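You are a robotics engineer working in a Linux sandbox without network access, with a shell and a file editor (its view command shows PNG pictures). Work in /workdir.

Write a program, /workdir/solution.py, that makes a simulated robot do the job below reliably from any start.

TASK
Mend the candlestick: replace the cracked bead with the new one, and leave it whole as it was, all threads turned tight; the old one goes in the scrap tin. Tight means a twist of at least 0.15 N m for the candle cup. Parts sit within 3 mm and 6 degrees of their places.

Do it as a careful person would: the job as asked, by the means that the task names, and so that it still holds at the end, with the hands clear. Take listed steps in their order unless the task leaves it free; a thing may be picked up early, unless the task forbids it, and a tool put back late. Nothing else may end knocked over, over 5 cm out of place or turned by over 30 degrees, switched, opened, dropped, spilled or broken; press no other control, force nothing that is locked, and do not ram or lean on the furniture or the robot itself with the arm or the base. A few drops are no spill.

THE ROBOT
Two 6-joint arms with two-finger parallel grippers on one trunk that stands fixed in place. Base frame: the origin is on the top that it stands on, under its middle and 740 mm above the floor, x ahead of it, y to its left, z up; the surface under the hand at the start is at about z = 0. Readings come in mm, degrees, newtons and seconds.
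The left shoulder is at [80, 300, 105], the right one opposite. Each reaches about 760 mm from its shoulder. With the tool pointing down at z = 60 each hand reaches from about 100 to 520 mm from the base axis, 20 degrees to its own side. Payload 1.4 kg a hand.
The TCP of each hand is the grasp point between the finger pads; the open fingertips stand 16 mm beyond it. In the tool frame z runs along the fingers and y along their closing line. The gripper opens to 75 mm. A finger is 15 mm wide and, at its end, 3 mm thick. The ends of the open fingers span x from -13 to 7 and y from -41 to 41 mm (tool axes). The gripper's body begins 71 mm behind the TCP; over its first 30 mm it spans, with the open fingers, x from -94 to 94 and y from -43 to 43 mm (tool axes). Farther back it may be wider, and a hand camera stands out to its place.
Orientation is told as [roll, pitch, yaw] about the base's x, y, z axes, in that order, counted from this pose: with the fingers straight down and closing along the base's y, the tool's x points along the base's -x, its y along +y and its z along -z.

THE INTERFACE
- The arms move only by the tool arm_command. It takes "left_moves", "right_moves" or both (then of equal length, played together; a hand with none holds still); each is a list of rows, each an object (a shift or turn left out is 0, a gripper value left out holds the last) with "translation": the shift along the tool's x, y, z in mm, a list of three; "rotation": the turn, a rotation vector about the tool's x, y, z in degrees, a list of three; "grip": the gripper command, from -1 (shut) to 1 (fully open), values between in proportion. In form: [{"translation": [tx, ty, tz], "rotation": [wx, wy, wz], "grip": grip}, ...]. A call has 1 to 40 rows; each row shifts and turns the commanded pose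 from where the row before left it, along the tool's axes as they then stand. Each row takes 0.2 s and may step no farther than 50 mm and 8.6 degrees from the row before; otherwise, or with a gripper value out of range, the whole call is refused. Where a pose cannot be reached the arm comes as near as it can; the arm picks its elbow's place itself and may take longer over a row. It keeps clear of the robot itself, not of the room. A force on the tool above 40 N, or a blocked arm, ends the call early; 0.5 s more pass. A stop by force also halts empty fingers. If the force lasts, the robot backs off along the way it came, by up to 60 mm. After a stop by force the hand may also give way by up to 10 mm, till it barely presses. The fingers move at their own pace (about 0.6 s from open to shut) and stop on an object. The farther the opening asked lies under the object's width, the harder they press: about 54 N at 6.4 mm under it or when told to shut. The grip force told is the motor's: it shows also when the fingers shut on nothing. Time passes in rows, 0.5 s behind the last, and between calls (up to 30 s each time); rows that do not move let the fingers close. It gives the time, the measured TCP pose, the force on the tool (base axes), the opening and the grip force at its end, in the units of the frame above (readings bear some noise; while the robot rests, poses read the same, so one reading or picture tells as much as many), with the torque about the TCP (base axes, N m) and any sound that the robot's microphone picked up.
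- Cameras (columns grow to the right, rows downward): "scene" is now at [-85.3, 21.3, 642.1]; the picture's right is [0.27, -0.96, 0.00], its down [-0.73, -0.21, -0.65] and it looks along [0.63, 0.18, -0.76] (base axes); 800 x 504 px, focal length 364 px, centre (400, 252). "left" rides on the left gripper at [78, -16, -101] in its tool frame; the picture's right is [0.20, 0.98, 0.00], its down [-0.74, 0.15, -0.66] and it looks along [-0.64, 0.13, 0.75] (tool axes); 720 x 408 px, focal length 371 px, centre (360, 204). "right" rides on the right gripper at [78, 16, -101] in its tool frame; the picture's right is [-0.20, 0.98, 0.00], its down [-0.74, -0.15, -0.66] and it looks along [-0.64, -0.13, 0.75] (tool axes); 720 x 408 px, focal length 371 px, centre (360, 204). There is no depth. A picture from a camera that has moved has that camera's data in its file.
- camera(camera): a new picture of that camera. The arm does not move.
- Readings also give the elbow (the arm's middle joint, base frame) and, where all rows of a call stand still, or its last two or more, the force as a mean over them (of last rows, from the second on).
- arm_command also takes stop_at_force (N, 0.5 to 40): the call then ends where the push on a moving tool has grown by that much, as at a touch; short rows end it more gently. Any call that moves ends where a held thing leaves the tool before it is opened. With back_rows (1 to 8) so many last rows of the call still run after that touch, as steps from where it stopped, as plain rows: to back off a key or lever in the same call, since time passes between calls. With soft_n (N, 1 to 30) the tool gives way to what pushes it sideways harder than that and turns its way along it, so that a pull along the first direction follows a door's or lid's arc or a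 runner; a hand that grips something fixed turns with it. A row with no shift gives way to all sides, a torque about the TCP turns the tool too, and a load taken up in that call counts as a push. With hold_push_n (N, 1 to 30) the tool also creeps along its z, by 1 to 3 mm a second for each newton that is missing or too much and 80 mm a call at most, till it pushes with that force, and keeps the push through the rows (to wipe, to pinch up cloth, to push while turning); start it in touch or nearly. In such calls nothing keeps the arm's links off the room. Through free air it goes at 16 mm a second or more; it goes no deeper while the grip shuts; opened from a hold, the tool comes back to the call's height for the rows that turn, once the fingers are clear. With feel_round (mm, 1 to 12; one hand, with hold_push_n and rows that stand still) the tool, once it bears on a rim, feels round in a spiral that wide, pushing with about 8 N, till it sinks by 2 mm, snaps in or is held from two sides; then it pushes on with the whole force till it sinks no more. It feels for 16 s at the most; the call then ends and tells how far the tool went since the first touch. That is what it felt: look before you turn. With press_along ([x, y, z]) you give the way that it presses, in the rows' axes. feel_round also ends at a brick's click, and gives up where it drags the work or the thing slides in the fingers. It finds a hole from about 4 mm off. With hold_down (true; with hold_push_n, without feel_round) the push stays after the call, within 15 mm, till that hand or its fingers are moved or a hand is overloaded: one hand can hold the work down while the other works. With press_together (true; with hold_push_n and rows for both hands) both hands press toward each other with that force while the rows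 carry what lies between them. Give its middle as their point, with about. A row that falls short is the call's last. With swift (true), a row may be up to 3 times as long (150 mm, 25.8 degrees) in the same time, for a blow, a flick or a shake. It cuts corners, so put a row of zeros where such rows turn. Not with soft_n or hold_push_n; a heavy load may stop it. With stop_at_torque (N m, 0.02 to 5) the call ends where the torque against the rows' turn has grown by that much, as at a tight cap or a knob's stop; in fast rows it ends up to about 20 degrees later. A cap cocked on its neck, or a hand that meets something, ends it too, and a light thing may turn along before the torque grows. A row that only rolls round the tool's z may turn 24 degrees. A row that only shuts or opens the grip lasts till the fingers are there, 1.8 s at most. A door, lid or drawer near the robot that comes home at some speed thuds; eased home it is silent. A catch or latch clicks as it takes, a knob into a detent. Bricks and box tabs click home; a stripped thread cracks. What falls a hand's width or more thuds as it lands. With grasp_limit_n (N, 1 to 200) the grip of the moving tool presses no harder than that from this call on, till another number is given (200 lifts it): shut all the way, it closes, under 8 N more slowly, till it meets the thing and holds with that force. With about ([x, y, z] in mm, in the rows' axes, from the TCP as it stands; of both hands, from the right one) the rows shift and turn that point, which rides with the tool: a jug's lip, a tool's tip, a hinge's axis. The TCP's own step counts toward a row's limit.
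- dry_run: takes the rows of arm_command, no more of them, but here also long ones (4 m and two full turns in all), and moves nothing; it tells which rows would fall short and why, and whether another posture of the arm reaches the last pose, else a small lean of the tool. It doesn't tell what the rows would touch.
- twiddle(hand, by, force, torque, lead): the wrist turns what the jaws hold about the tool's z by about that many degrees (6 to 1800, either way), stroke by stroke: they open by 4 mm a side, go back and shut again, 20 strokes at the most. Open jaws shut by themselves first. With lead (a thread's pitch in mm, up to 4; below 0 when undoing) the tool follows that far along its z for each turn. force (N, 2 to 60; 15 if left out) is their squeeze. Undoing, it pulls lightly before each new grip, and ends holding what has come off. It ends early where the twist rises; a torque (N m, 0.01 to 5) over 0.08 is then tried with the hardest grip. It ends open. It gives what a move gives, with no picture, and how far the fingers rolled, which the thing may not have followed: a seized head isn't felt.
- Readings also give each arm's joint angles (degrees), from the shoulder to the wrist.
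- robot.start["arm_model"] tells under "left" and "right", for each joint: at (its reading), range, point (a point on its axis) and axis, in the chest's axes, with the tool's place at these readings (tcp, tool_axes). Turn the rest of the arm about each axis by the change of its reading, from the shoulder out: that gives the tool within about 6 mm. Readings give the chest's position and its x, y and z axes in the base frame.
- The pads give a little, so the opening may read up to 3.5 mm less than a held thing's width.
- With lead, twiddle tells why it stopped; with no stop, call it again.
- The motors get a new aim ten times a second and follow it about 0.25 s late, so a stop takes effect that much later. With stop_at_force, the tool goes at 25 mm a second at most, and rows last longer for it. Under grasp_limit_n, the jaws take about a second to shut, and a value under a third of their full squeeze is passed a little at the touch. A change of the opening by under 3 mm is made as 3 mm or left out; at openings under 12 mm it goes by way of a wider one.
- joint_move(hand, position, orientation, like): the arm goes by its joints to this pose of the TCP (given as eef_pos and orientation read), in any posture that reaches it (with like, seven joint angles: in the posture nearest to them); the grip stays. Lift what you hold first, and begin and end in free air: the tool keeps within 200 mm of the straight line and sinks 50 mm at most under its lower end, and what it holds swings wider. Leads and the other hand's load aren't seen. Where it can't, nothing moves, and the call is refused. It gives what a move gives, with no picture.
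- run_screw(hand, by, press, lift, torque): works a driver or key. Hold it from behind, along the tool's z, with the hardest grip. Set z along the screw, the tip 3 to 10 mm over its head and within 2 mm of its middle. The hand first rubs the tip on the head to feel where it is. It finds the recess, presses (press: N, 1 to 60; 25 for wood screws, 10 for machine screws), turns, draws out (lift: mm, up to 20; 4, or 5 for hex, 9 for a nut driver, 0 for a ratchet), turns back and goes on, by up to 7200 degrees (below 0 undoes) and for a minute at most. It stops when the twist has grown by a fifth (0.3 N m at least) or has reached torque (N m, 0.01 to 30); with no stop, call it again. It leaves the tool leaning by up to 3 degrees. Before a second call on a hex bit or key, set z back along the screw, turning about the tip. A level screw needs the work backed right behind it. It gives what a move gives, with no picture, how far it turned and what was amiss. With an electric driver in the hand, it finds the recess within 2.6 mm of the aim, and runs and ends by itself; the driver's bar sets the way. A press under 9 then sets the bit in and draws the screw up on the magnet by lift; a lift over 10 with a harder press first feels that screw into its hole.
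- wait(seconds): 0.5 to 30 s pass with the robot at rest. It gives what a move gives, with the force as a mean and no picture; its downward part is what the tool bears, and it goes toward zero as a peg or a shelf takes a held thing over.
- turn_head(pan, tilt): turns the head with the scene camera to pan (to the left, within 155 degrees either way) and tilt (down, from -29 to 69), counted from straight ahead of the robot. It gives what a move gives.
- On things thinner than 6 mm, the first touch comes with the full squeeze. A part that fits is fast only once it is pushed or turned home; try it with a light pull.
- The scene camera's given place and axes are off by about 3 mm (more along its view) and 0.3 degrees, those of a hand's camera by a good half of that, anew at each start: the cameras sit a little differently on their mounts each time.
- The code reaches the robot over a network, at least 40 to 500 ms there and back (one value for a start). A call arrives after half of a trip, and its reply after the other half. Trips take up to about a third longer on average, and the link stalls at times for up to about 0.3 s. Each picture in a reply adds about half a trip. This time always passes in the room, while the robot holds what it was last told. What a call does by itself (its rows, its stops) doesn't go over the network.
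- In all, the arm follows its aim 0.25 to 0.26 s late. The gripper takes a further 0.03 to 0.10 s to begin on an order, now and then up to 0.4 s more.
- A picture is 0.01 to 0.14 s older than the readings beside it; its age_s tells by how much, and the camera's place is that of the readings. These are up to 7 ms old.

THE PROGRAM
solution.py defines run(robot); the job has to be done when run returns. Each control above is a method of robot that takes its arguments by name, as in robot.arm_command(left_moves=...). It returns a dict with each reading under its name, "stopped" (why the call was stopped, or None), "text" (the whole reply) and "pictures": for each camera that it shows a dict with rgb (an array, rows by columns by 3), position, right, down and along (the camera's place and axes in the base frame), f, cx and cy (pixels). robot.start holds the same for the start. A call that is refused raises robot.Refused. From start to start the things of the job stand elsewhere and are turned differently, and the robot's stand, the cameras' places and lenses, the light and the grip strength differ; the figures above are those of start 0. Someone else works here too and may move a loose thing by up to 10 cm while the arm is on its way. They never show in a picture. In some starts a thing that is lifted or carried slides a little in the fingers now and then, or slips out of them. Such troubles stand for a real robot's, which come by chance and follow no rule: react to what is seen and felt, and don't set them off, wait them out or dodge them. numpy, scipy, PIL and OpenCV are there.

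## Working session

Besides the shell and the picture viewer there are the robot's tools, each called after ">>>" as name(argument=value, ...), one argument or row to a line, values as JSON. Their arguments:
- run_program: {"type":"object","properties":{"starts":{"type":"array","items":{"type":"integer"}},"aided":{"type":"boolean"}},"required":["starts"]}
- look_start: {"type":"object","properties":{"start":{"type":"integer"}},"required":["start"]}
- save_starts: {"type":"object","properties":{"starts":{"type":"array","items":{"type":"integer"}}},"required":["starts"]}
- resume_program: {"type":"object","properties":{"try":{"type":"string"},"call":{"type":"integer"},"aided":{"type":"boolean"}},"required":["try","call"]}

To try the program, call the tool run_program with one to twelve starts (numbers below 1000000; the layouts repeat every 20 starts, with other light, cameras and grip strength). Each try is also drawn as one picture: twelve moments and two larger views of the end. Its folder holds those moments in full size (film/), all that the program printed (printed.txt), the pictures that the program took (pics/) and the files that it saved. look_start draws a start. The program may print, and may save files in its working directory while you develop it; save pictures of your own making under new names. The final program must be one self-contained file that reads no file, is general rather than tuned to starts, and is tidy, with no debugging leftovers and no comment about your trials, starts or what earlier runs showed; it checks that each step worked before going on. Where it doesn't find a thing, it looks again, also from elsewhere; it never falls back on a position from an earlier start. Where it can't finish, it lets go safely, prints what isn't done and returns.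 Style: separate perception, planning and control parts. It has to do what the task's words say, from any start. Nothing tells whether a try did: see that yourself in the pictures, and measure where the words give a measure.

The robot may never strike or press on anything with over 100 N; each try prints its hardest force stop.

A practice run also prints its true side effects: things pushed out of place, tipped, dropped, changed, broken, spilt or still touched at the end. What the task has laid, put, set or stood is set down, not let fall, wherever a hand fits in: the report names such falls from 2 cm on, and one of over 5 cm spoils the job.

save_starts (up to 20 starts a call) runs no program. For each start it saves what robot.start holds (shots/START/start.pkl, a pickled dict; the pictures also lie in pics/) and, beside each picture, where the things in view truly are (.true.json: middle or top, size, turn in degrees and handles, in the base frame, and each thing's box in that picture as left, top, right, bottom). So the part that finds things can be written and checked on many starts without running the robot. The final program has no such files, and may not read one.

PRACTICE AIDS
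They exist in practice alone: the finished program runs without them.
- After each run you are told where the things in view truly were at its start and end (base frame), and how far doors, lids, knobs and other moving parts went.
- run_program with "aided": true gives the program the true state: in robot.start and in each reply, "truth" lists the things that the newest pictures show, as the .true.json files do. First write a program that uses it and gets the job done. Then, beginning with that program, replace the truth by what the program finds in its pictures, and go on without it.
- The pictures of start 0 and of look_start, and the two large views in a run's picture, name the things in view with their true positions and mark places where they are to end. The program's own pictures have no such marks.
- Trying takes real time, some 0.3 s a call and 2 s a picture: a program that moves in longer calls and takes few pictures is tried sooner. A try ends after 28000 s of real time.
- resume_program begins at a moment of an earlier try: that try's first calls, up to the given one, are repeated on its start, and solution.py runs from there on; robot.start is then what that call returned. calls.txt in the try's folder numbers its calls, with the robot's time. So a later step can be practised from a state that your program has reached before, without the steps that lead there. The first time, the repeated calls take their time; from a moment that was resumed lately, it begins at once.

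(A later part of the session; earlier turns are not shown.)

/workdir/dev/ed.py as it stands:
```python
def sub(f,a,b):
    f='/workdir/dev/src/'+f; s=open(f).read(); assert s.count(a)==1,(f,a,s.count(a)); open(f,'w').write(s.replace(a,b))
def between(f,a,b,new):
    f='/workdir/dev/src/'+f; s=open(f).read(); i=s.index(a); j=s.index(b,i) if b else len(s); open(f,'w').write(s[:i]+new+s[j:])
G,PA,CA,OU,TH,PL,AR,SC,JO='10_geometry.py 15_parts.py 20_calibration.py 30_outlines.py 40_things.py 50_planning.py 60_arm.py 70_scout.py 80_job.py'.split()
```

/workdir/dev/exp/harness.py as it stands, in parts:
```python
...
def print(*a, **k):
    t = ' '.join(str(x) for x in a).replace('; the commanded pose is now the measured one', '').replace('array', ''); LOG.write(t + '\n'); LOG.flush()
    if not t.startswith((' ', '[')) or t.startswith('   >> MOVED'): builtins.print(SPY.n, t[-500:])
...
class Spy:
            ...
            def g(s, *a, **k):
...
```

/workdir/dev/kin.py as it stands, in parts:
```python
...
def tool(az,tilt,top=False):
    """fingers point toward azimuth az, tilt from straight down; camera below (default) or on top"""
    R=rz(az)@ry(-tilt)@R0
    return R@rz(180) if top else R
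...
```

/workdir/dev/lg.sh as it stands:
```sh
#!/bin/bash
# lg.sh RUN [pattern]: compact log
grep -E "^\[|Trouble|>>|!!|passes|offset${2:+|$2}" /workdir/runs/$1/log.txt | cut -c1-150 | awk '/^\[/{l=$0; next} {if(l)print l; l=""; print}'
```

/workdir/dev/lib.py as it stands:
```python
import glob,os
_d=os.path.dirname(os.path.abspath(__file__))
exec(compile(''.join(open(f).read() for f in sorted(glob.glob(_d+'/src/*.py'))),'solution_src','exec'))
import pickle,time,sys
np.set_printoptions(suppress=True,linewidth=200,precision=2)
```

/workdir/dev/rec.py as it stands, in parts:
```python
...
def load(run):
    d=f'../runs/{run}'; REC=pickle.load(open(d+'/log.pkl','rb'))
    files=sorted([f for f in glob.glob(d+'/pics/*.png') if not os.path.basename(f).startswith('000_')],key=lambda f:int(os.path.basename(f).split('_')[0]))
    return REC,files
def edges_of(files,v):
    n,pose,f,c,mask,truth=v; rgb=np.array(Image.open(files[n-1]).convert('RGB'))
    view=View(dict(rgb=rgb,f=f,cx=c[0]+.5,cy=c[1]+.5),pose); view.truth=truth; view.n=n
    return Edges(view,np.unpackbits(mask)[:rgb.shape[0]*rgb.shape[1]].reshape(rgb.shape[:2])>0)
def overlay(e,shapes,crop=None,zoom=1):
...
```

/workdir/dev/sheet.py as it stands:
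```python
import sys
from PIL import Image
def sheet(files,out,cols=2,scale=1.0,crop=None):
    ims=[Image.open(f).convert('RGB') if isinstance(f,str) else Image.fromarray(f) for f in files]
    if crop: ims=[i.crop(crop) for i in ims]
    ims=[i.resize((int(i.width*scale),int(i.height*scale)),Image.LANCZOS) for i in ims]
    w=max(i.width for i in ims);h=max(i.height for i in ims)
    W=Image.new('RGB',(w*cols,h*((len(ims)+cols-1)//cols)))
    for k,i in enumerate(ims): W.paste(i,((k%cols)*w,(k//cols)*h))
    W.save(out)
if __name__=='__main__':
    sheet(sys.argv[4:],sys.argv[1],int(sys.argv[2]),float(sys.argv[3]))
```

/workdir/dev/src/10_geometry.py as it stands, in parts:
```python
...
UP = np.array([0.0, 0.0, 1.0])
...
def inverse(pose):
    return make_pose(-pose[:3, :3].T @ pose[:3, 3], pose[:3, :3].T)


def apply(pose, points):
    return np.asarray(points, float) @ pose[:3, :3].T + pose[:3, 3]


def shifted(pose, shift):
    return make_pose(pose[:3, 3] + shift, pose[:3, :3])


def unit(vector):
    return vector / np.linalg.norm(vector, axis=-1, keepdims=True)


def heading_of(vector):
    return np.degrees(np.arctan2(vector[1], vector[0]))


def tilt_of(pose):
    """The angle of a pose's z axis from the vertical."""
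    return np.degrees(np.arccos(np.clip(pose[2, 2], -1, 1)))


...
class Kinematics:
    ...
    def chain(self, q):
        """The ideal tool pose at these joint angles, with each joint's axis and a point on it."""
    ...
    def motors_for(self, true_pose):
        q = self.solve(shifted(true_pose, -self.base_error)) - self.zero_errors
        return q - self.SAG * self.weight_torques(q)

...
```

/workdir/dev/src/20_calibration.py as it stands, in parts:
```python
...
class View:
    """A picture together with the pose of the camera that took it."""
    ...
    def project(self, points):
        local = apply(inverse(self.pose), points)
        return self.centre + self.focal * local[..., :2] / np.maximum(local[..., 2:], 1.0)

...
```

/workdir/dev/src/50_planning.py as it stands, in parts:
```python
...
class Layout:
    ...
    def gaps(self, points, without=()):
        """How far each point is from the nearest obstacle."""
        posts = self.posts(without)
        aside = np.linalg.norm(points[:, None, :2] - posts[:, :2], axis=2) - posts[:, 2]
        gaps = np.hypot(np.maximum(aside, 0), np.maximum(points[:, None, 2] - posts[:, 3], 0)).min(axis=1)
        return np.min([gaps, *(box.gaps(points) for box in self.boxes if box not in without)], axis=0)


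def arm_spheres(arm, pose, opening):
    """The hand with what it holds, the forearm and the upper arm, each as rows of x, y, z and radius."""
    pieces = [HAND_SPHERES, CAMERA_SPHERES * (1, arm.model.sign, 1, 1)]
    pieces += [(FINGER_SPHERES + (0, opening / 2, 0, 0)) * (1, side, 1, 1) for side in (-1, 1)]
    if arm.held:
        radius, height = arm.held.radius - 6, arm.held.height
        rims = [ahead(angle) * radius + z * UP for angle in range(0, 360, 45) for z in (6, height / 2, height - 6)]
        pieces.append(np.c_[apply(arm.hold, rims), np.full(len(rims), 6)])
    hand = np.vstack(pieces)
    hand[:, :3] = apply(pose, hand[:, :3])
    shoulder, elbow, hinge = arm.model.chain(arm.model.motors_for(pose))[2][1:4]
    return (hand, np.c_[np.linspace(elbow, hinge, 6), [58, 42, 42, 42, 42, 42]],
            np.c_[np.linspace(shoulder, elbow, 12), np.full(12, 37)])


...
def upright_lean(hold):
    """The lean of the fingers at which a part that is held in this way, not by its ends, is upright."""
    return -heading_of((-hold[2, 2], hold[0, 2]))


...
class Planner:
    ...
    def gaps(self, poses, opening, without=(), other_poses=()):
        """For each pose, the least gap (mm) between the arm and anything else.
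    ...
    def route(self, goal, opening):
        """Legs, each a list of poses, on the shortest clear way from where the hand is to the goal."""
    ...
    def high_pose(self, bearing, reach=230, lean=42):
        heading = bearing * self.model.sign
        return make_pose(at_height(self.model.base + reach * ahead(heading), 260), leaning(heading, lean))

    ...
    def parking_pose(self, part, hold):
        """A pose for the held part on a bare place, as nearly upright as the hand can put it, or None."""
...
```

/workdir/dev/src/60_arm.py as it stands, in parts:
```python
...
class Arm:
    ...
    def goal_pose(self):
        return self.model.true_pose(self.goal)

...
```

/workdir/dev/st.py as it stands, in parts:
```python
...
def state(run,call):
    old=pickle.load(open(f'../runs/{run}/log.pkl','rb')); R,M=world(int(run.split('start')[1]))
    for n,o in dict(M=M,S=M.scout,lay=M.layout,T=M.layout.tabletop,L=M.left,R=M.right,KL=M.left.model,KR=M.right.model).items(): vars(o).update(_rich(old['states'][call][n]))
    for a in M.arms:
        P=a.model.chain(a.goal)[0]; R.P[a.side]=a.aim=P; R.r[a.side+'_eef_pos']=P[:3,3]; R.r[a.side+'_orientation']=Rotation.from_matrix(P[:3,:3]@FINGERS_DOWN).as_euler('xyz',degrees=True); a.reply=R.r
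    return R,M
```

```bash
cd /workdir; sed -n '745,756p' runs/045_start47/calls.txt | cut -c1-330; grep -n "^\[747" -A4 runs/045_start47/log.txt | cut -c1-250; cat dev/st.py
```

```text
745 1612.6 s arm_command
746 1614.2 s arm_command
747 1616.4 s arm_command
748 1620.5 s arm_command
749 1622.1 s arm_command
750 1624.7 s arm_command
751 1625.6 s arm_command
752 1627.1 s arm_command
753 1628.1 s arm_command
754 1630.0 s arm_command
755 1631.5 s arm_command
756 1637.1 s arm_command
301:[747 1616s] park left baluster
302-   !! 751 1625.6 stopped in row 1 (left hand): the force on the tool passed its limit at 40 N (the readings are from after the stop) None twist 0.0 w 47.5 74.9 yaw -69.0
303-Trouble: stopped in row 1 (left hand): the force on the tool passed its limit at 40 N (the readings are from after the stop).
304-[751 1626s] recover
305-   locate_stick #[158, 159] 0.41 at [306.7 116.1   1.8] d [-0.7 -0.2  1.8] | candlestick foot err [-4.3 -0.9  1.8] t0 y-110.0
from sim import *
PARTS = {p.name: p for p in AS_FOUND + [NEW_BEAD]}
def _rich(x):
    if isinstance(x, tuple) and x[:1] == ('PART',): return PARTS[x[1]]
    if isinstance(x, tuple) and x[:1] == ('BOX',): return Box(**x[1])
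    if isinstance(x, list): return [_rich(v) for v in x]
    if isinstance(x, dict): return {_rich(k): _rich(v) for k, v in x.items()}
    return x
def state(run,call):
    old=pickle.load(open(f'../runs/{run}/log.pkl','rb')); R,M=world(int(run.split('start')[1]))
    for n,o in dict(M=M,S=M.scout,lay=M.layout,T=M.layout.tabletop,L=M.left,R=M.right,KL=M.left.model,KR=M.right.model).items(): vars(o).update(_rich(old['states'][call][n]))
    for a in M.arms:
        P=a.model.chain(a.goal)[0]; R.P[a.side]=a.aim=P; R.r[a.side+'_eef_pos']=P[:3,3]; R.r[a.side+'_orientation']=Rotation.from_matrix(P[:3,:3]@FINGERS_DOWN).as_euler('xyz',degrees=True); a.reply=R.r
    return R,M
```

```bash
cd /workdir/dev; cat > t54.py <<'E'
from st import *
R,M=state('045_start47',747); a=M.left; p=M.plan[a]
print(a.held.name,upright_lean(a.hold),a.hold[:3,3])
pose=p.parking_pose(a.held,a.hold); tool=pose@inverse(a.hold)
print(pose[:3,3],tilt_of(pose),tool[:3,3],'heading',heading_of(tool[:3,2]),'lean',np.degrees(np.arccos(-tool[2,2])),tool[:3,0],a.model.motors_for(tool))
for o in (30,52):
  sp=np.vstack(arm_spheres(a,tool,o)[:2]); g=sp[:,2]-sp[:,3]; i=np.argsort(g)[:3]; print(o,[(k,apply(inverse(tool),sp[k,:3]),round(g[k],1)) for k in i], (M.layout.gaps(sp[:,:3])-sp[:,3]).min())
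E
./py t54.py; grep -n "744\|751" ../runs/045_start47/printed.txt | head -3; ls ../runs/045_start47/film
```

```text
baluster -149.63603444310323 [-14.54  -0.04 -17.9 ]
[143.51  70.57  41.21] 168.00000000000003 [140.72  78.24  19.64] heading -70.44749343042602 lean 18.3643541938035 [-0.32  0.89 -0.32] [ 71.75 -11.85 138.75  31.22  90.81   3.14]
30 [(np.int64(56), array([-5.03,  0.04, 15.93]), np.float64(0.1)), (np.int64(53), array([-2.78,  6.33, 14.6 ]), np.float64(0.6)), (np.int64(59), array([-2.79, -6.26, 14.63]), np.float64(0.6))] 40.956694362288474
52 [(np.int64(56), array([-5.03,  0.04, 15.93]), np.float64(0.1)), (np.int64(53), array([-2.78,  6.33, 14.6 ]), np.float64(0.6)), (np.int64(59), array([-2.79, -6.26, 14.63]), np.float64(0.6))] 40.956694362288474
10:751 Trouble: stopped in row 1 (left hand): the force on the tool passed its limit at 40 N (the readings are from after the stop).
00_0s.png
01_90s.png
02_169s.png
03_416s.png
04_633s.png
05_897s.png
06_1141s.png
07_1557s.png
08_1838s.png
09_2193s.png
10_2525s.png
11_2998s.png
```

```bash
cd /workdir/dev; cat > /tmp/e.py <<'E'
from rec import *
REC,files=load('045_start47')
ims=[np.array(Image.open(files[n-1]).convert('RGB').resize((720,408))) for n in (163,164,165,160)]
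print([files[n-1] for n in (163,164,165,160)])
cv2.imwrite('/tmp/o.png',np.vstack([np.hstack(ims[:2]),np.hstack(ims[2:])])[...,::-1])
E
./py /tmp/e.py
```

```text
['../runs/045_start47/pics/826_left.png', '../runs/045_start47/pics/829_left.png', '../runs/045_start47/pics/832_right.png', '../runs/045_start47/pics/820_left.png']
```

View /tmp/o.png

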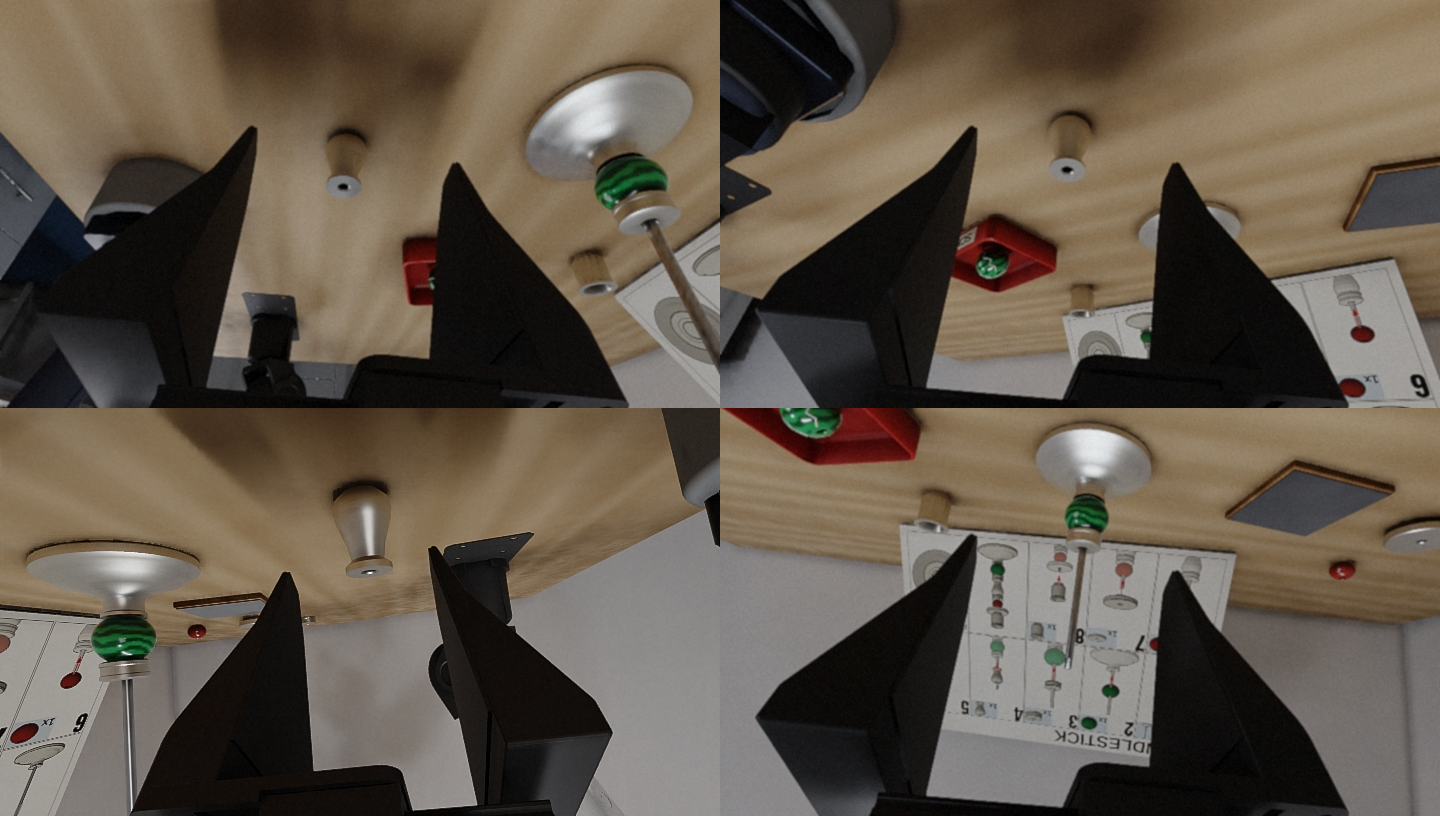

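```bash
cd /workdir; dev/lg.sh 045_start48 'width|_stick' | awk '/^\[4[5-9][0-9] /{p=1} /^\[6[4-9][0-9] /{p=0} p' | grep -v " 0.00 at" | sed 's/ d \[[^]]*\]//; s/(.\..s)//; s/silver //' | cut -c1-160 | head -70
```

```text
[455 957s] take_from_table red bead
   width -1.1999999999999993
[468 981s] thread_on left red bead
   offset [-2.2  1.6  5.7] ('true', ([-3.,  1.]), np.float64(6.0), 5) hold [ 3.8 -0.1 11.7]
[477 996s] _feel_for_hole left  red bead
   passes 0 [-1.6  0.7 -7.7]
   offset [  0.5   0.5 -13.1] ('true', ([0., 0.]), np.float64(-14.0), 5) hold [ 3.1 -0.1 11.4]
   >> foot 483 [204.0, 147.0, 85.0] [209.0, 135.0, 87.0] 2
   >> MOVED candlestick foot [205.0, 147.0, 85.0] [209.0, 135.0, 87.0] 2
Trouble: the red bead did not go down the rod.
[483 1008s] recover
   >> foot 484 [209.0, 135.0, 87.0] [203.0, 136.0, 85.0] 0
   locate_stick #[115] 0.37 at [193.6 140.   -0.3] | candlestick foot err [-9.4  4.  -0.3] t0 y-104.0
[493 1034s] take_from_table red bead
   width -0.1999999999999993
[510 1065s] thread_on left red bead
   offset [-4.2  4.1  9.1] ('true', ([-5.,  4.]), np.float64(9.0), 2) hold [-0.  -0.3  9.2]
   offset [0.8 1.7 5.4] ('true', ([1., 1.]), np.float64(5.0), 2) hold [-0.2 -0.6  9.5]
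[520 1081s] _feel_for_hole left  red bead
   passes 1 [ -1.1   0.2 -14.9]
   offset [  0.5   0.  -12.4] ('true', ([0., 0.]), np.float64(-13.0), 2) hold [-0.5 -0.6 10.3]
   confirm_stick #[126] 0.37 at [196.4 136.8   0. ] | candlestick foot err [-6.6  0.8  0. ] t0 y-104.0
[530 1097s] take_from_table drip pan
   width -1.6000000000000014
[547 1124s] thread_on left drip pan
   offset [0.1 0.2 8.1] ('true', ([0., 0.]), np.float64(7.25), 1) hold [ 5.  -0.8 10.4]
[554 1140s] _feel_for_hole left  drip pan
   passes 1 [ -1.2   0.3 -14. ]
   offset [  0.7   0.6 -12. ] ('true', ([0., 0.]), np.float64(-11.75), 1) hold [ 4.8 -0.5 10.7]
   confirm_stick #[134] 0.32 at [195.6 137.1  -0.3] | candlestick foot err [-7.4  1.1 -0.3] t0 y-104.0
[564 1155s] take_from_table candle cup
   width -5.899999999999999
[580 1194s] park right candle cup
   >> foot 582 [203.0, 136.0, 85.0] [186.0, 151.0, 93.0] 14
   >> MOVED candlestick foot [203.0, 136.0, 85.0] [186.0, 151.0, 93.0] 14
   !! 583 1215.0 stopped in row 5 (right hand): the arm was blocked (forearm on something outside) None twist -0.01 w 75.0 28.1 yaw 30.1
   >> foot 583 [186.0, 151.0, 93.0] [203.0, 140.0, 85.0] 0
   >> MOVED candlestick foot [186.0, 151.0, 93.0] [203.0, 140.0, 85.0] 0
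Trouble: stopped in row 5 (right hand): the arm was blocked (forearm on something outside).
[583 1215s] recover
   >> foot 586 [203.0, 140.0, 85.0] [293.0, 72.0, 85.0] 0
   locate_stick #[138] 0.04 at [187.6 130.3   0.8] | candlestick foot err [-105.4   58.3    0.8] t0 y-115.0
[589 1232s] _search_stick
   locate_stick #[140, 141] 0.29 at [283.   71.8   0.5] | candlestick foot err [-10.   -0.2   0.5] t0 y-115.0
[600 1275s] take_from_table candle cup
   width -1.7999999999999972
[620 1328s] take_from_table candle cup
   width -0.8999999999999986
[637 1364s] thread_on left candle cup
   offset [-0.9  2.6 10. ] ('true', ([-3.,  2.]), np.float64(10.25), 1) hold [-4.7 -0.3  6.6]
```

```bash
cd /workdir/dev; cat > t54.py <<'E'
from st import *
R,M=state('045_start48',580); a=M.right; p=M.plan[a]
print(a.held.name,upright_lean(a.hold),a.hold[:3,3],a.goal,a.goal_pose[:3,3],M.layout.stick,[x.name for x in M.layout.threaded])
pose=p.parking_pose(a.held,a.hold); tool=pose@inverse(a.hold)
print(pose[:3,3],tilt_of(pose),tool[:3,3],'heading',heading_of(tool[:3,2]),'lean',np.degrees(np.arccos(-tool[2,2])),tool[:3,0],a.model.motors_for(tool))
legs=p.route(shifted(tool,45*UP),a.opening)
for leg in legs:
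    print(len(leg))
    for P in leg[::2]:
        h,f,u=arm_spheres(a,P,30); print('  ',P[:3,3],a.model.motors_for(P),[round((M.layout.gaps(s[:,:3])-s[:,3]).min()) for s in (h,f,u)])
E
./py t54.py; sed -n '579,588p' ../runs/045_start48/calls.txt
```

```text
candle cup -138.0676216502182 [-18.26  -0.03 -11.63] [ 56.18  16.65 107.85  12.69  85.67  -0.89] [301.13  91.17  60.21] [195.59 137.1   -0.33] ['new bead', 'lower collar', 'baluster', 'upper collar', 'red bead', 'drip pan']
[242.61  -6.7   20.83] 96.00000000000001 [260.09 -18.94  24.43] heading -34.83075229664927 lean 42.06780736008081 [ 0.61 -0.43  0.67] [ 75.45  36.08  98.4   62.67 127.03 -61.25]
5
   [299.16  87.65  65.18] [ 56.12  15.22 108.77  12.79  85.61  -0.91] [41, 126, -37]
   [286.85  66.14  91.47] [ 55.79   6.82 114.17  13.32  85.26  -1.04] [50, 127, -37]
   [278.62  52.19 105.2 ] [ 55.58   1.62 117.51  13.65  85.04  -1.11] [57, 127, -37]
27
   [278.52  51.9  104.53] [ 55.65   1.73 117.43  13.85  85.18  -1.32] [57, 127, -37]
   [277.71  49.54  99.36] [ 56.18   2.53 116.81  15.39  86.31  -2.93] [57, 125, -37]
   [276.04  44.58  89.95] [ 57.22   4.09 115.6   18.39  88.5   -6.06] [52, 121, -37]
   [273.54  36.77  78.1 ] [ 58.7    6.33 113.87  22.68  91.63 -10.55] [37, 116, -37]
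   [270.43  26.27  66.12] [ 60.55   9.12 111.72  28.04  95.54 -16.15] [24, 109, -37]
   [267.22  13.97  56.36] [ 62.67  12.32 109.25  34.17 100.02 -22.56] [21, 100, -37]
   [264.46   1.45  50.49] [ 64.94  15.74 106.6   40.74 104.82 -29.43] [25, 90, -37]
   [262.53  -9.37  49.05] [ 67.24  19.22 103.92  47.41 109.68 -36.4 ] [28, 79, -37]
   [261.44 -17.01  51.36] [ 69.45  22.55 101.35  53.81 114.35 -43.09] [23, 70, -37]
   [260.93 -20.96  55.92] [ 71.45  25.57  99.02  59.59 118.57 -49.13] [17, 61, -37]
   [260.64 -21.8   61.08] [ 73.13  28.1   97.06  64.45 122.12 -54.21] [16, 53, -37]
   [260.39 -20.84  65.52] [ 74.4   30.01  95.59  68.12 124.8  -58.05] [18, 48, -37]
   [260.17 -19.53  68.42] [ 75.19  31.2   94.67  70.4  126.46 -60.44] [21, 44, -37]
   [260.08 -18.96  69.42] [ 75.45  31.61  94.36  71.18 127.03 -61.25] [22, 42, -37]
579 1191.7 s arm_command
580 1193.9 s arm_command
581 1207.0 s arm_command
582 1213.0 s arm_command
583 1215.0 s arm_command
584 1216.0 s arm_command
585 1218.2 s arm_command
586 1226.8 s arm_command
587 1227.5 s arm_command
588 1232.5 s arm_command
```

```bash
cd /workdir/dev; cat >> t54.py <<'E'
print('---')
for P in (shifted(tool,45*UP),tool):
    T,axes,pts=a.model.chain(a.model.motors_for(P)); print(pts,axes.round(2)); h,f,u=arm_spheres(a,P,30); print(h[12:18],f)
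E
./py t54.py | sed -n '/---/,$p'; sed -n 1,200p src/10_geometry.py | sed -n '/^class Kinematics/,/^class View/p'
```

```text
---
[[  60.   -300.    105.  ]
 [  65.02 -280.64  105.  ]
 [  99.78 -146.68  329.89]
 [ 158.43   79.35  234.53]
 [ 152.96   58.28  163.91]
 [ 152.96   58.28  163.91]] [[ 0.    0.    1.  ]
 [-0.97  0.25  0.  ]
 [-0.97  0.25  0.  ]
 [-0.97  0.25  0.  ]
 [-0.24 -0.92  0.29]
 [ 0.52 -0.38 -0.76]]
[[171.74  42.65 123.09  36.  ]
 [145.34  61.02 158.72  42.  ]
 [215.05  12.34 160.03  20.  ]
 [232.2    0.33 181.62  20.  ]
 [235.85 -36.43 208.66  19.  ]
 [247.3  -20.03 208.69  19.  ]] [[  99.78 -146.68  329.89   58.  ]
 [ 111.51 -101.48  310.82   42.  ]
 [ 123.24  -56.27  291.75   42.  ]
 [ 134.97  -11.06  272.67   42.  ]
 [ 146.7    34.15  253.6    42.  ]
 [ 158.43   79.35  234.53   42.  ]]
[[  60.   -300.    105.  ]
 [  65.02 -280.64  105.  ]
 [ 104.08 -130.1   318.4 ]
 [ 158.53   79.77  189.5 ]
 [ 153.06   58.68  118.89]
 [ 153.06   58.68  118.89]] [[ 0.    0.    1.  ]
 [-0.97  0.25  0.  ]
 [-0.97  0.25  0.  ]
 [-0.97  0.25  0.  ]
 [-0.24 -0.92  0.29]
 [ 0.52 -0.38 -0.76]]
[[171.74  42.65  78.09  36.  ]
 [145.34  61.02 113.72  42.  ]
 [215.05  12.34 115.03  20.  ]
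 [232.2    0.33 136.62  20.  ]
 [235.85 -36.43 163.66  19.  ]
 [247.3  -20.03 163.69  19.  ]] [[ 104.08 -130.1   318.4    58.  ]
 [ 114.97  -88.13  292.62   42.  ]
 [ 125.86  -46.15  266.84   42.  ]
 [ 136.75   -4.18  241.06   42.  ]
 [ 147.64   37.8   215.28   42.  ]
 [ 158.53   79.77  189.5    42.  ]]
class Kinematics:
    """One arm's chain, with the errors that lie between its motor readings and the true hand."""

    SHOULDER_OFFSET, UPPER_ARM, FOREARM, FOREARM_BEND, WRIST = 20.0, 264.06, 252.24, 13.75, 73.9
    TCP_FROM_WRIST = np.array([44.0, 0.0, 166.3])
    LINK_WEIGHTS = np.array([14.4, 9.6, 4.6, 11.3])            # N: upper arm, forearm, wrist, hand
    SAG = np.array([0.0, 0.045, 0.05, 0.15, 0.65, 0.0])        # degrees for each N m on a joint

    def __init__(self, side, start):
        model = start["arm_model"][side]
        self.sign = 1.0 if side == "left" else -1.0
        self.base = at_height(model["point"][0], start["chest position"][2])
        self.limits = np.delete(np.array(model["range"], float), 2, axis=0)
        self.told_mount = inverse(read_tool_pose(start, side)) @ read_camera_pose(start["pictures"][side])
        self.mount = self.told_mount.copy()
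        self.zero_errors = np.zeros(6)
        self.base_error = np.zeros(3)

    def chain(self, q):
        """The ideal tool pose at these joint angles, with each joint's axis and a point on it."""
        s = self.sign
        plane = rot(2, -s * q[0])
        shoulder = self.base + plane[:, 0] * self.SHOULDER_OFFSET
        elbow = shoulder + (plane @ rot(1, q[1]))[:, 2] * self.UPPER_ARM
        hinge = elbow + (plane @ rot(1, q[1] + q[2] - self.FOREARM_BEND))[:, 2] * self.FOREARM
        link = plane @ rot(1, q[1] + q[2] + q[3])
        wrist = hinge + link[:, 2] * self.WRIST
        tool = link @ rot(0, -s * (q[4] - 90)) @ rot(2, -s * q[5])
        axes = np.array([-s * UP, plane[:, 1], plane[:, 1], plane[:, 1], -s * link[:, 0], -s * tool[:, 2]])
        points = np.array([self.base, shoulder, elbow, hinge, wrist, wrist])
        return make_pose(wrist + tool @ self.TCP_FROM_WRIST, tool), axes, points

    def solve(self, pose):
        """The ideal joint angles for a tool pose; the arm is stretched where it is too far."""
        x, y, z = pose[:3, 3] - pose[:3, :3] @ self.TCP_FROM_WRIST - self.base
        bearing = heading_of((x, y))
        tool = rot(2, -bearing) @ pose[:3, :3]
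        swing = np.degrees(np.arcsin(np.clip(tool[1, 2], -1, 1)))
        pitch = (np.degrees(np.arctan2(tool[0, 2], tool[2, 2])) + 60) % 360 - 60
        out = np.hypot(x, y) - self.SHOULDER_OFFSET - self.WRIST * np.sin(np.radians(pitch))
        up = z - self.WRIST * np.cos(np.radians(pitch))
        a, b = self.UPPER_ARM, self.FOREARM
        bend = np.arccos(np.clip((out ** 2 + up ** 2 - a ** 2 - b ** 2) / (2 * a * b), -1, 1))
        shoulder = np.degrees(np.arctan2(out, up) - np.arctan2(b * np.sin(bend), a + b * np.cos(bend)))
        elbow = np.degrees(bend) + self.FOREARM_BEND
        roll = heading_of(((rot(1, pitch) @ rot(0, -swing)).T @ tool)[:, 0])
        s = self.sign
        return np.array([-s * bearing, shoulder, elbow, pitch - shoulder - elbow, 90 + s * swing, -s * roll])

    def weight_torques(self, q):
        pose, axes, points = self.chain(q)
        centres = np.vstack([(points[1:4] + points[2:5]) / 2, points[4] + 60 * pose[:3, 2]])
        torques = np.zeros(6)
        for joint in range(1, 5):
            lever = self.LINK_WEIGHTS[joint - 1:] @ (centres[joint - 1:] - points[joint]) / 1000
            torques[joint] = axes[joint, 1] * lever[0] - axes[joint, 0] * lever[1]
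        return torques

    def link_angles(self, motors):
        return motors + self.zero_errors + self.SAG * self.weight_torques(motors)

    def true_pose(self, motors):
        return shifted(self.chain(self.link_angles(motors))[0], self.base_error)

    def motors_for(self, true_pose):
        q = self.solve(shifted(true_pose, -self.base_error)) - self.zero_errors
        return q - self.SAG * self.weight_torques(q)

    def motors_at(self, picture):
        return self.solve(read_camera_pose(picture) @ inverse(self.told_mount))

    def slack(self, true_pose):
        """Degrees that the tightest joint has left at this pose; below 0 it is out of reach."""
        q = self.solve(shifted(true_pose, -self.base_error))
        stretch, fold = q[2] - self.FOREARM_BEND - 15, 155 - q[2]
        q -= self.zero_errors
        return min((q - self.limits[:, 0]).min(), (self.limits[:, 1] - q).min(), stretch, fold)
```

```bash
cd /workdir/dev; cat > /tmp/e.py <<'E'
from st import *
from rec import load, Image
REC,files=load('045_start48'); R,M=state('045_start48',580)
cal=REC['states'][580]
firsts=REC['first']; ims=[]
sc=[v for v in REC['views'] if 'scene' in files[v[0]-1]]
for d,(bl,br) in zip(firsts,[(35,35),(-35,35),(35,-35)]):
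    v=View.__new__(View); vars(v).update(d); im=v.rgb.copy(); im=cv2.resize(np.uint8(255*(im/255.)**.5),None,fx=2,fy=2,interpolation=cv2.INTER_CUBIC)
    for a,b in ((M.left,bl),(M.right,br)):
        a.held=None; P=M.plan[a].high_pose(b)
        for s in np.vstack(arm_spheres(a,P,75)[:2]):
            if s[3]<19: continue
            z=apply(inverse(v.pose),s[:3])[2]; x,y=(v.project(s[:3])+.5)*2
            if z>30: cv2.circle(im,(int(x),int(y)),int(2*v.focal*s[3]/z),(255,255,0),1)
        for p in a.model.chain(a.model.motors_for(P))[2][3:5]:
            x,y=(v.project(p)+.5)*2; cv2.circle(im,(int(x),int(y)),4,(255,0,0),-1)
    ims.append(im)
cv2.imwrite('/tmp/o.png',np.vstack([ims[1][100:800],ims[2][100:800]])[...,::-1])
E
./py /tmp/e.py
```

```text
(no output)
```

View /tmp/o.png

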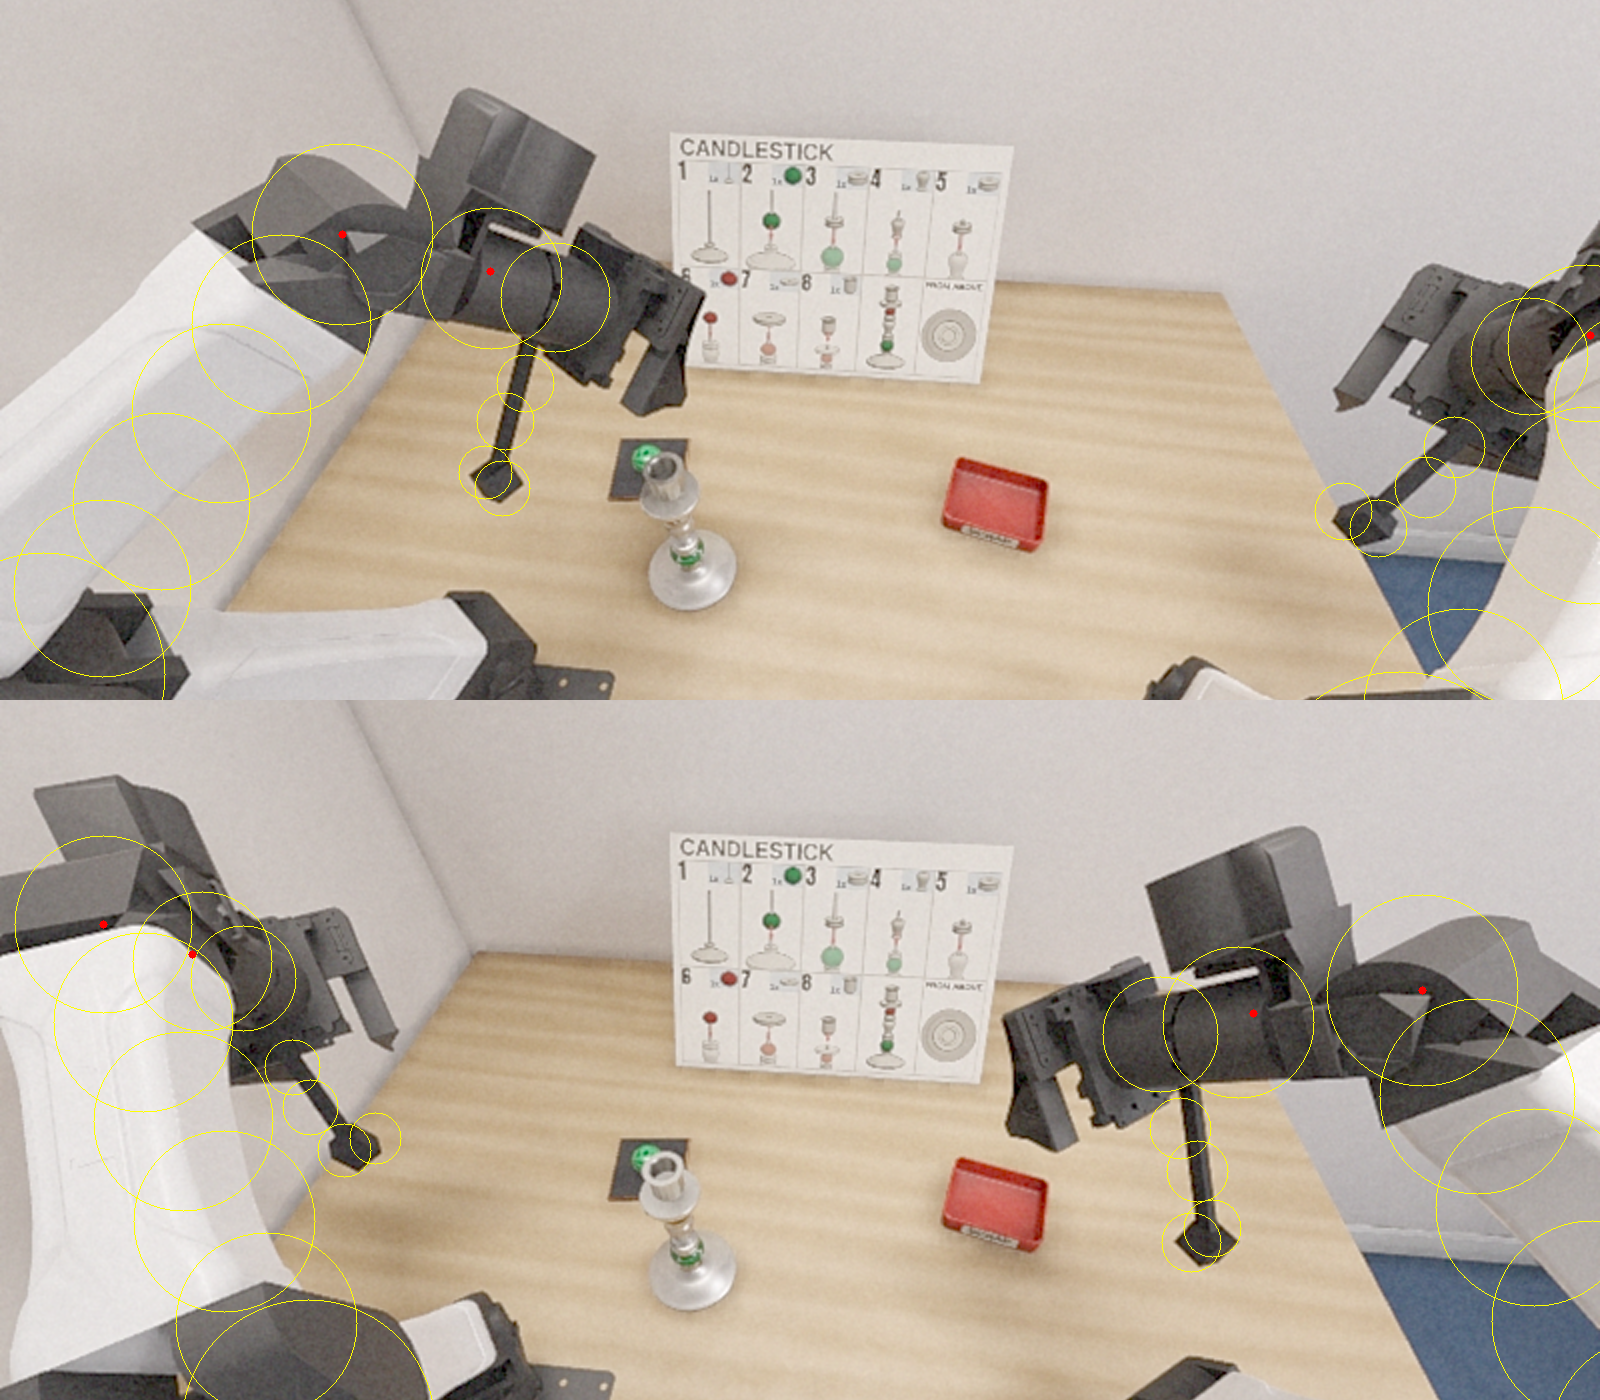

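```bash
cd /workdir/dev; python - <<'E'
from ed import *
sub(PL,'''    shoulder, elbow, hinge = arm.model.chain(arm.model.motors_for(pose))[2][1:4]
    return (hand, np.c_[np.linspace(elbow, hinge, 6), [58, 42, 42, 42, 42, 42]],
            np.c_[np.linspace(shoulder, elbow, 12), np.full(12, 37)])
''','''    _, axes, (_, shoulder, elbow, hinge, wrist, _) = arm.model.chain(arm.model.motors_for(pose))
    over = unit(np.cross(hinge - elbow, axes[2]))
    motor = np.linspace(wrist, hinge, 4)[:2] + 64 * arm.model.sign * axes[4]
    forearm = np.vstack([np.linspace(elbow, hinge, 6) + np.outer([0, 18, 14, 10, 8, 0], over), motor])
    return (hand, np.c_[forearm, [58, 44, 44, 44, 50, 44, 44, 40]],
            np.c_[np.linspace(shoulder, elbow, 12), np.full(12, 37)])
''')
E
./py /tmp/e.py
```

```text
(no output)
```

View /tmp/o.png

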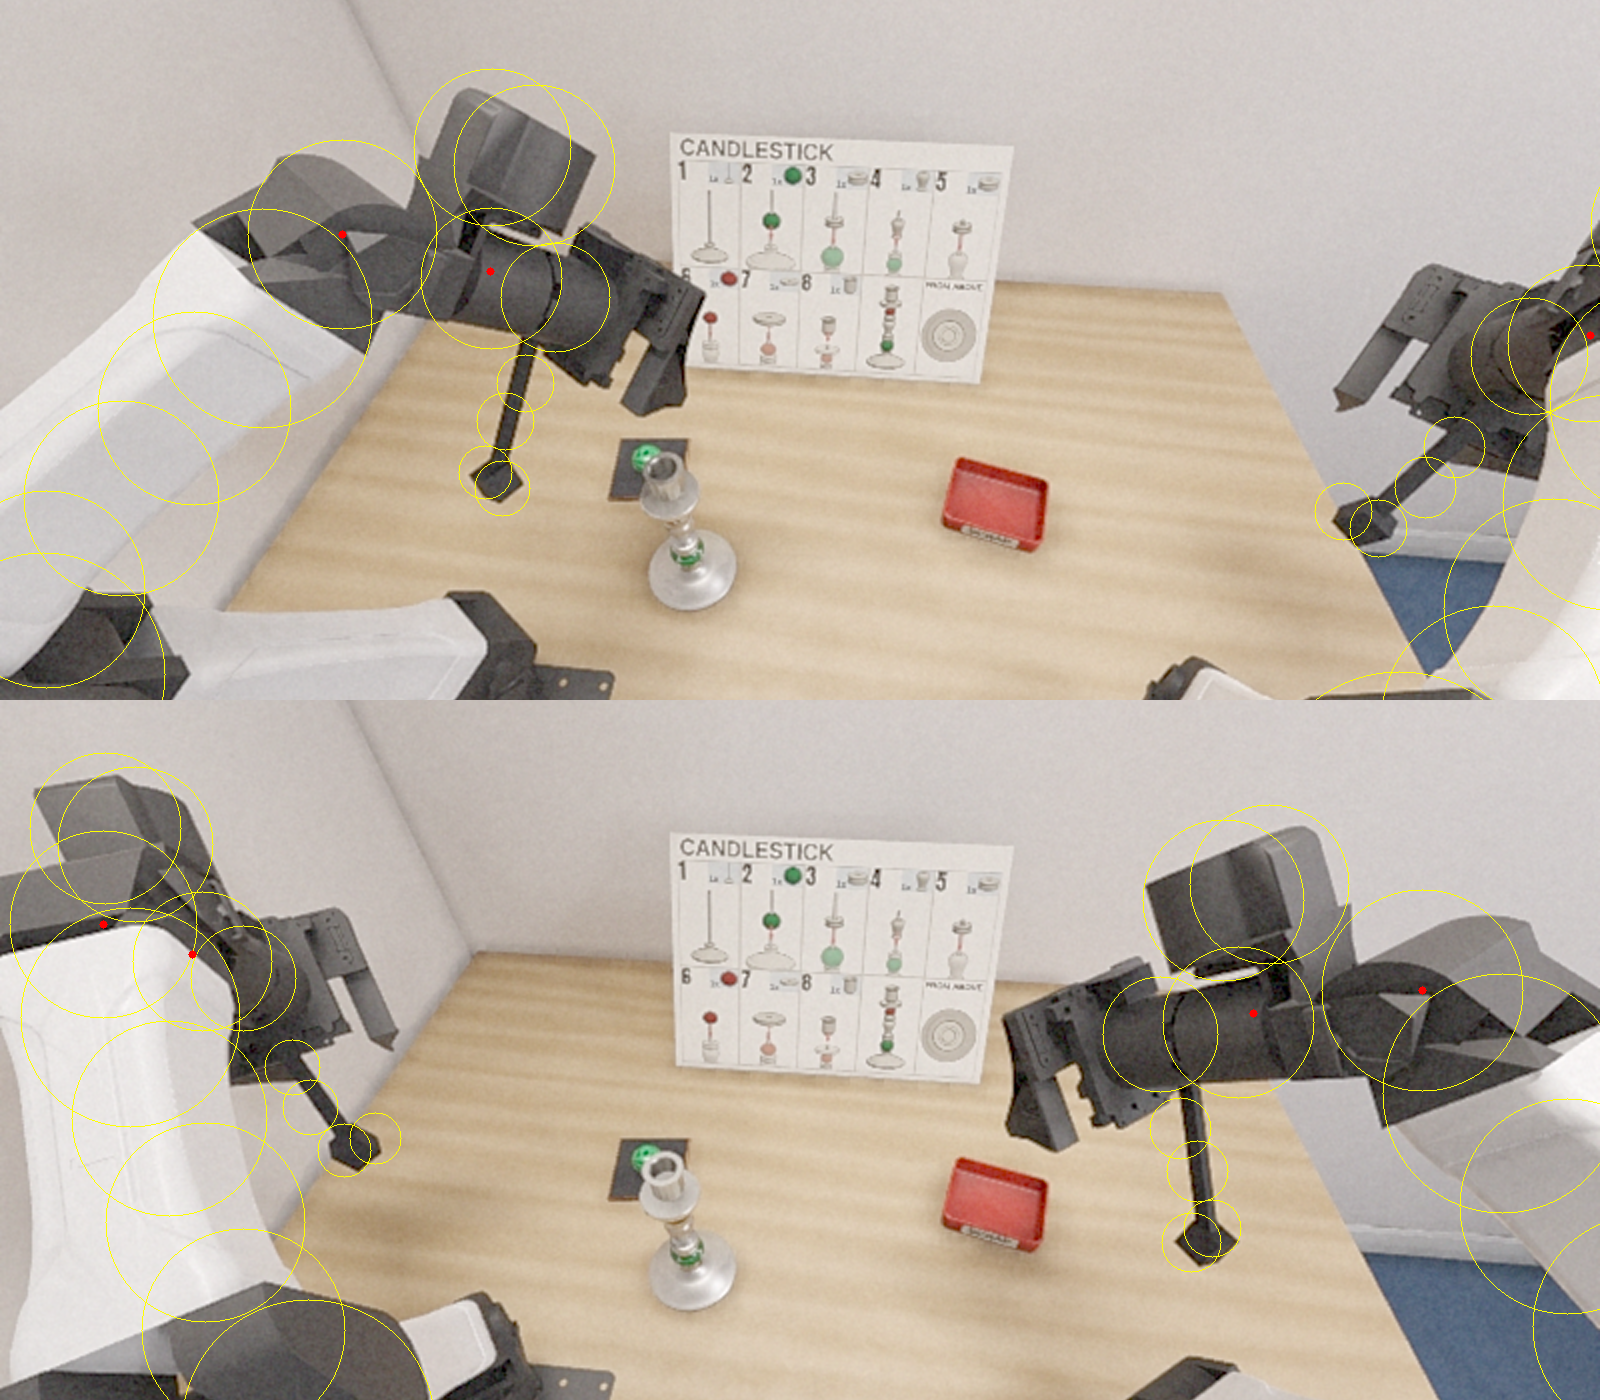

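```bash
cd /workdir; dev/lg.sh 045_start49 'lying|confirm_part|changed' | awk '/^\[15[0-9] /{p=1} /^\[2[0-9][0-9] /{p=0} p' | grep -v " 0.00 at" | sed 's/(.\..s)//; s/silver //' | cut -c1-160 | head -24; dev/lg.sh 045_start50 'lying|confirm_part|changed' | awk '/^\[179 /{p=1} /^\[2[2-9][0-9] /{p=0} p' | sed 's/ d \[[^]]*\]//; s/(.\..s)//; s/silver //' | cut -c1-150 | head -50
```

```text
(no output)
```

```bash
cd /workdir; grep -n -A24 "^Trouble: dropped" runs/045_start49/log.txt | grep -v " 0.00 at" | sed 's/(.\..s)//; s/silver //' | cut -c1-160 | head -24; awk '/^DROP/{n++} n==2' runs/045_start50/log.txt | sed 's/ d \[[^]]*\]//; s/(.\..s)//; s/silver //' | cut -c1-150 | grep -v " 0.[01][0-9] at" | head -24
```

```text
33:Trouble: dropped.
34-[150 317s] recover
35-   locate_stick #[34, 35] 0.27 at [160.8  91.    3.5] d [-7.3  4.8  3.5] | candlestick foot err [-7.2 -4.   3.5] t0 y-119.0
36-[155 330s] find candle cup
37-[155 330s] finds_on_rod candle cup
38-   locate_stick #[36, 37] 0.26 at [161.6  92.    5. ] d [0.8 1.  5. ] | candlestick foot err [-6.4 -3.   5. ] t0 y-119.0
39-   -> False
40-[160 339s] find_on_table candle cup
41-   changed 27 38 [([277., 134.]), ([ 497., -656.]), ([234., 118.]), ([ 369., -649.]), ([ 273., -194.]), ([ 286., -226.])]
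43-   lying candle cup tilt 89 h 10  #[39, 40] 0.14 at [ 477.4 -646.    31. ] d [-49.1  10.1  37.8] | new bead err [ 201.9 -780.8    9.3] t0 y-79.0
44-   lying candle cup tilt 89 h 125  #[39, 40] 0.07 at [ 519.3 -659.2   12.4] d [  7.8 -29.   19.2] | new bead err [ 214.6 -781.8   -9.2] t0 y-79.0
46-   lying candle cup tilt 84 h 10  #[39, 40] 0.27 at [ 434.7 -648.4   28.9] d [-31.8   7.8  35.6] | cracked bead err [ 285.1 -740.1  -19.2] t0 y-119.0
47-   lying candle cup tilt 84 h 10  #[39, 40] 0.26 at [ 435.4 -647.9   29.2] d [-46.1  34.3  35.9] | cracked bead err [ 285.8 -739.6  -18.9] t0 y-119.0
48-   lying candle cup tilt 84 h 5  #[39, 40] 0.21 at [ 485.8 -699.5   10. ] d [-25.7 -17.4  16.7] | new bead err [ 210.4 -835.9  -10.1] t0 y-79.0
49-   lying candle cup tilt 89 h -165  #[41] 0.28 at [236.  135.4  21.2] d [ 2.5 17.9 28. ] | cracked bead err [ 49.9  35.5 -28.5] t0 y-119.0
50-   lying candle cup tilt 74 h 10  #[41] 0.34 at [241.1 128.4  20.2] d [-22.5  10.9  26.9] | new bead err [-35.2  -6.5   3.3] t0 y-79.0
51-   lying candle cup tilt 74 h 10  #[41] 0.36 at [235.6 158.5  19.8] d [-12.9  15.   26.5] | candle cup err [-36.6 -16.4  -2.1] t0 y-53.0
52-   lying candle cup tilt 84 h -160  #[41] 0.28 at [234.  138.5  13.9] d [15.4 -5.1 20.7] | cracked bead err [ 48.4  37.1 -34.1] t0 y-119.0
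53-   lying candle cup tilt 89 h -165  #[41] 0.28 at [235.9 135.7  21.2] d [32.4 18.1 28. ] | cracked bead err [ 49.8  35.8 -28.5] t0 y-119.0
54-   lying candle cup tilt 89 h -165  #[41] 0.28 at [236.1 135.   21.2] d [17.6 43.5 28. ] | cracked bead err [ 50.   35.2 -28.5] t0 y-119.0
55-   lying candle cup tilt 89 h -80  #[41] 0.25 at [245.7 159.4  24.4] d [-2.8 67.9 31.2] | new bead err [-45.    3.    2.8] t0 y-79.0
56-   lying candle cup tilt 74 h 10  #[41] 0.37 at [235.7 158.5  19.8] d [-17.7  -3.2  13.6] | candle cup err [-36.6 -16.4  -2.1] t0 y-53.0
57-   confirm_part #[42] 0.13 at [233.3 152.6  19.8] d [-2.3 -5.9  0. ] | candle cup err [-38.9 -22.3  -2.1] t0 y-53.0
DROP candle cup [304. 176. 170.] [([174.0, 148.0, 19.0], 180)]
Trouble: dropped.
[179 446s] recover
   locate_stick #[43, 44] 0.31 at [163.4  68.3   0. ] | candlestick foot err [-14.6  -1.7   0. ] t0 y-118.0
[184 461s] find candle cup
[184 461s] finds_on_rod candle cup
   locate_stick #[45, 46] 0.30 at [163.8  69.1   0.3] | candlestick foot err [-14.2  -0.9   0.3] t0 y-118.0
   -> False
[188 468s] find_on_table candle cup
   changed 27 47 [([166., 149.]), ([198.,  85.]), ([486., 642.]), ([368., 636.]), ([365., 108.]), ([372.,  72.]), ([400., -78.]), ([ 403., -115.]), ([
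   lying candle cup tilt 180 h 0  #[48, 49] 0.27 at [156.9 147.1  38.2] | candle cup err [-17.1  -0.9   0.5] t180 y-82.0
   lying candle cup tilt 180 h 0  #[48, 49] 0.27 at [157.  147.1  38.3] | candle cup err [-17.   -0.9   0.5] t180 y-82.0
   lying candle cup tilt 180 h 0  #[48, 49] 0.27 at [157.1 147.4  38.1] | candle cup err [-16.9  -0.6   0.3] t180 y-82.0
   changed 28 52 [([166., 149.]), ([414., 215.]), ([198.,  85.]), ([365., 108.]), ([372.,  72.]), ([404., 284.]), ([400., -78.]), ([358., 164.]), ([ 4
   changed 29 55 [([ 425., -235.]), ([166., 149.]), ([-80., 645.]), ([-87., 596.]), ([-93., 547.]), ([197.,  87.]), ([366., 106.]), ([ 285., -158.]), 
   lying candle cup tilt 74 h -100  #[56, 57] 0.21 at [ 451.5 -187.     8.6] | candlestick leaflet err [ -80.7 -205.8 -119.2] t0 y-81.0
Trouble: the candle cup was not found.
[218 582s] recover
   locate_stick #[60, 61] 0.32 at [163.8  67.8  -0.3] | candlestick foot err [-14.2  -2.2  -0.3] t0 y-118.0
[225 610s] find candle cup
[225 610s] finds_on_rod candle cup
   locate_stick #[62, 63] 0.31 at [163.6  67.9   0. ] | candlestick foot err [-14.4  -2.1   0. ] t0 y-118.0
   -> False
[229 618s] find_on_table candle cup
```

```bash
cd /workdir/dev; cat > /tmp/e.py <<'E'
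from rec import *
ims=[]
for run,ns in (('045_start49',(38,41,42)),('045_start50',(48,49,47))):
    REC,files=load(run); row=[]
    for n in ns:
        im=np.array(Image.open(files[n-1]).convert('RGB'))
        fs=[f for f in REC['fits'] if n in [v[0] for v in f['views']]]
        if fs:
            f=max(fs,key=lambda f:f['score']); e=edges_of(files,[v for v in f['views'] if v[0]==n][0]); im=overlay(e,[(f['profile'],f['pose'],(255,255,0))],(apply(f['pose'],[0,0,18]),260,200),2)
        else: im=cv2.resize(im[220:420,200:460],None,fx=2,fy=2)
        row.append(im)
    ims.append(np.hstack(row))
cv2.imwrite('/tmp/o.png',np.vstack(ims)[...,::-1])
E
./py /tmp/e.py
```

```text
(no output)
```

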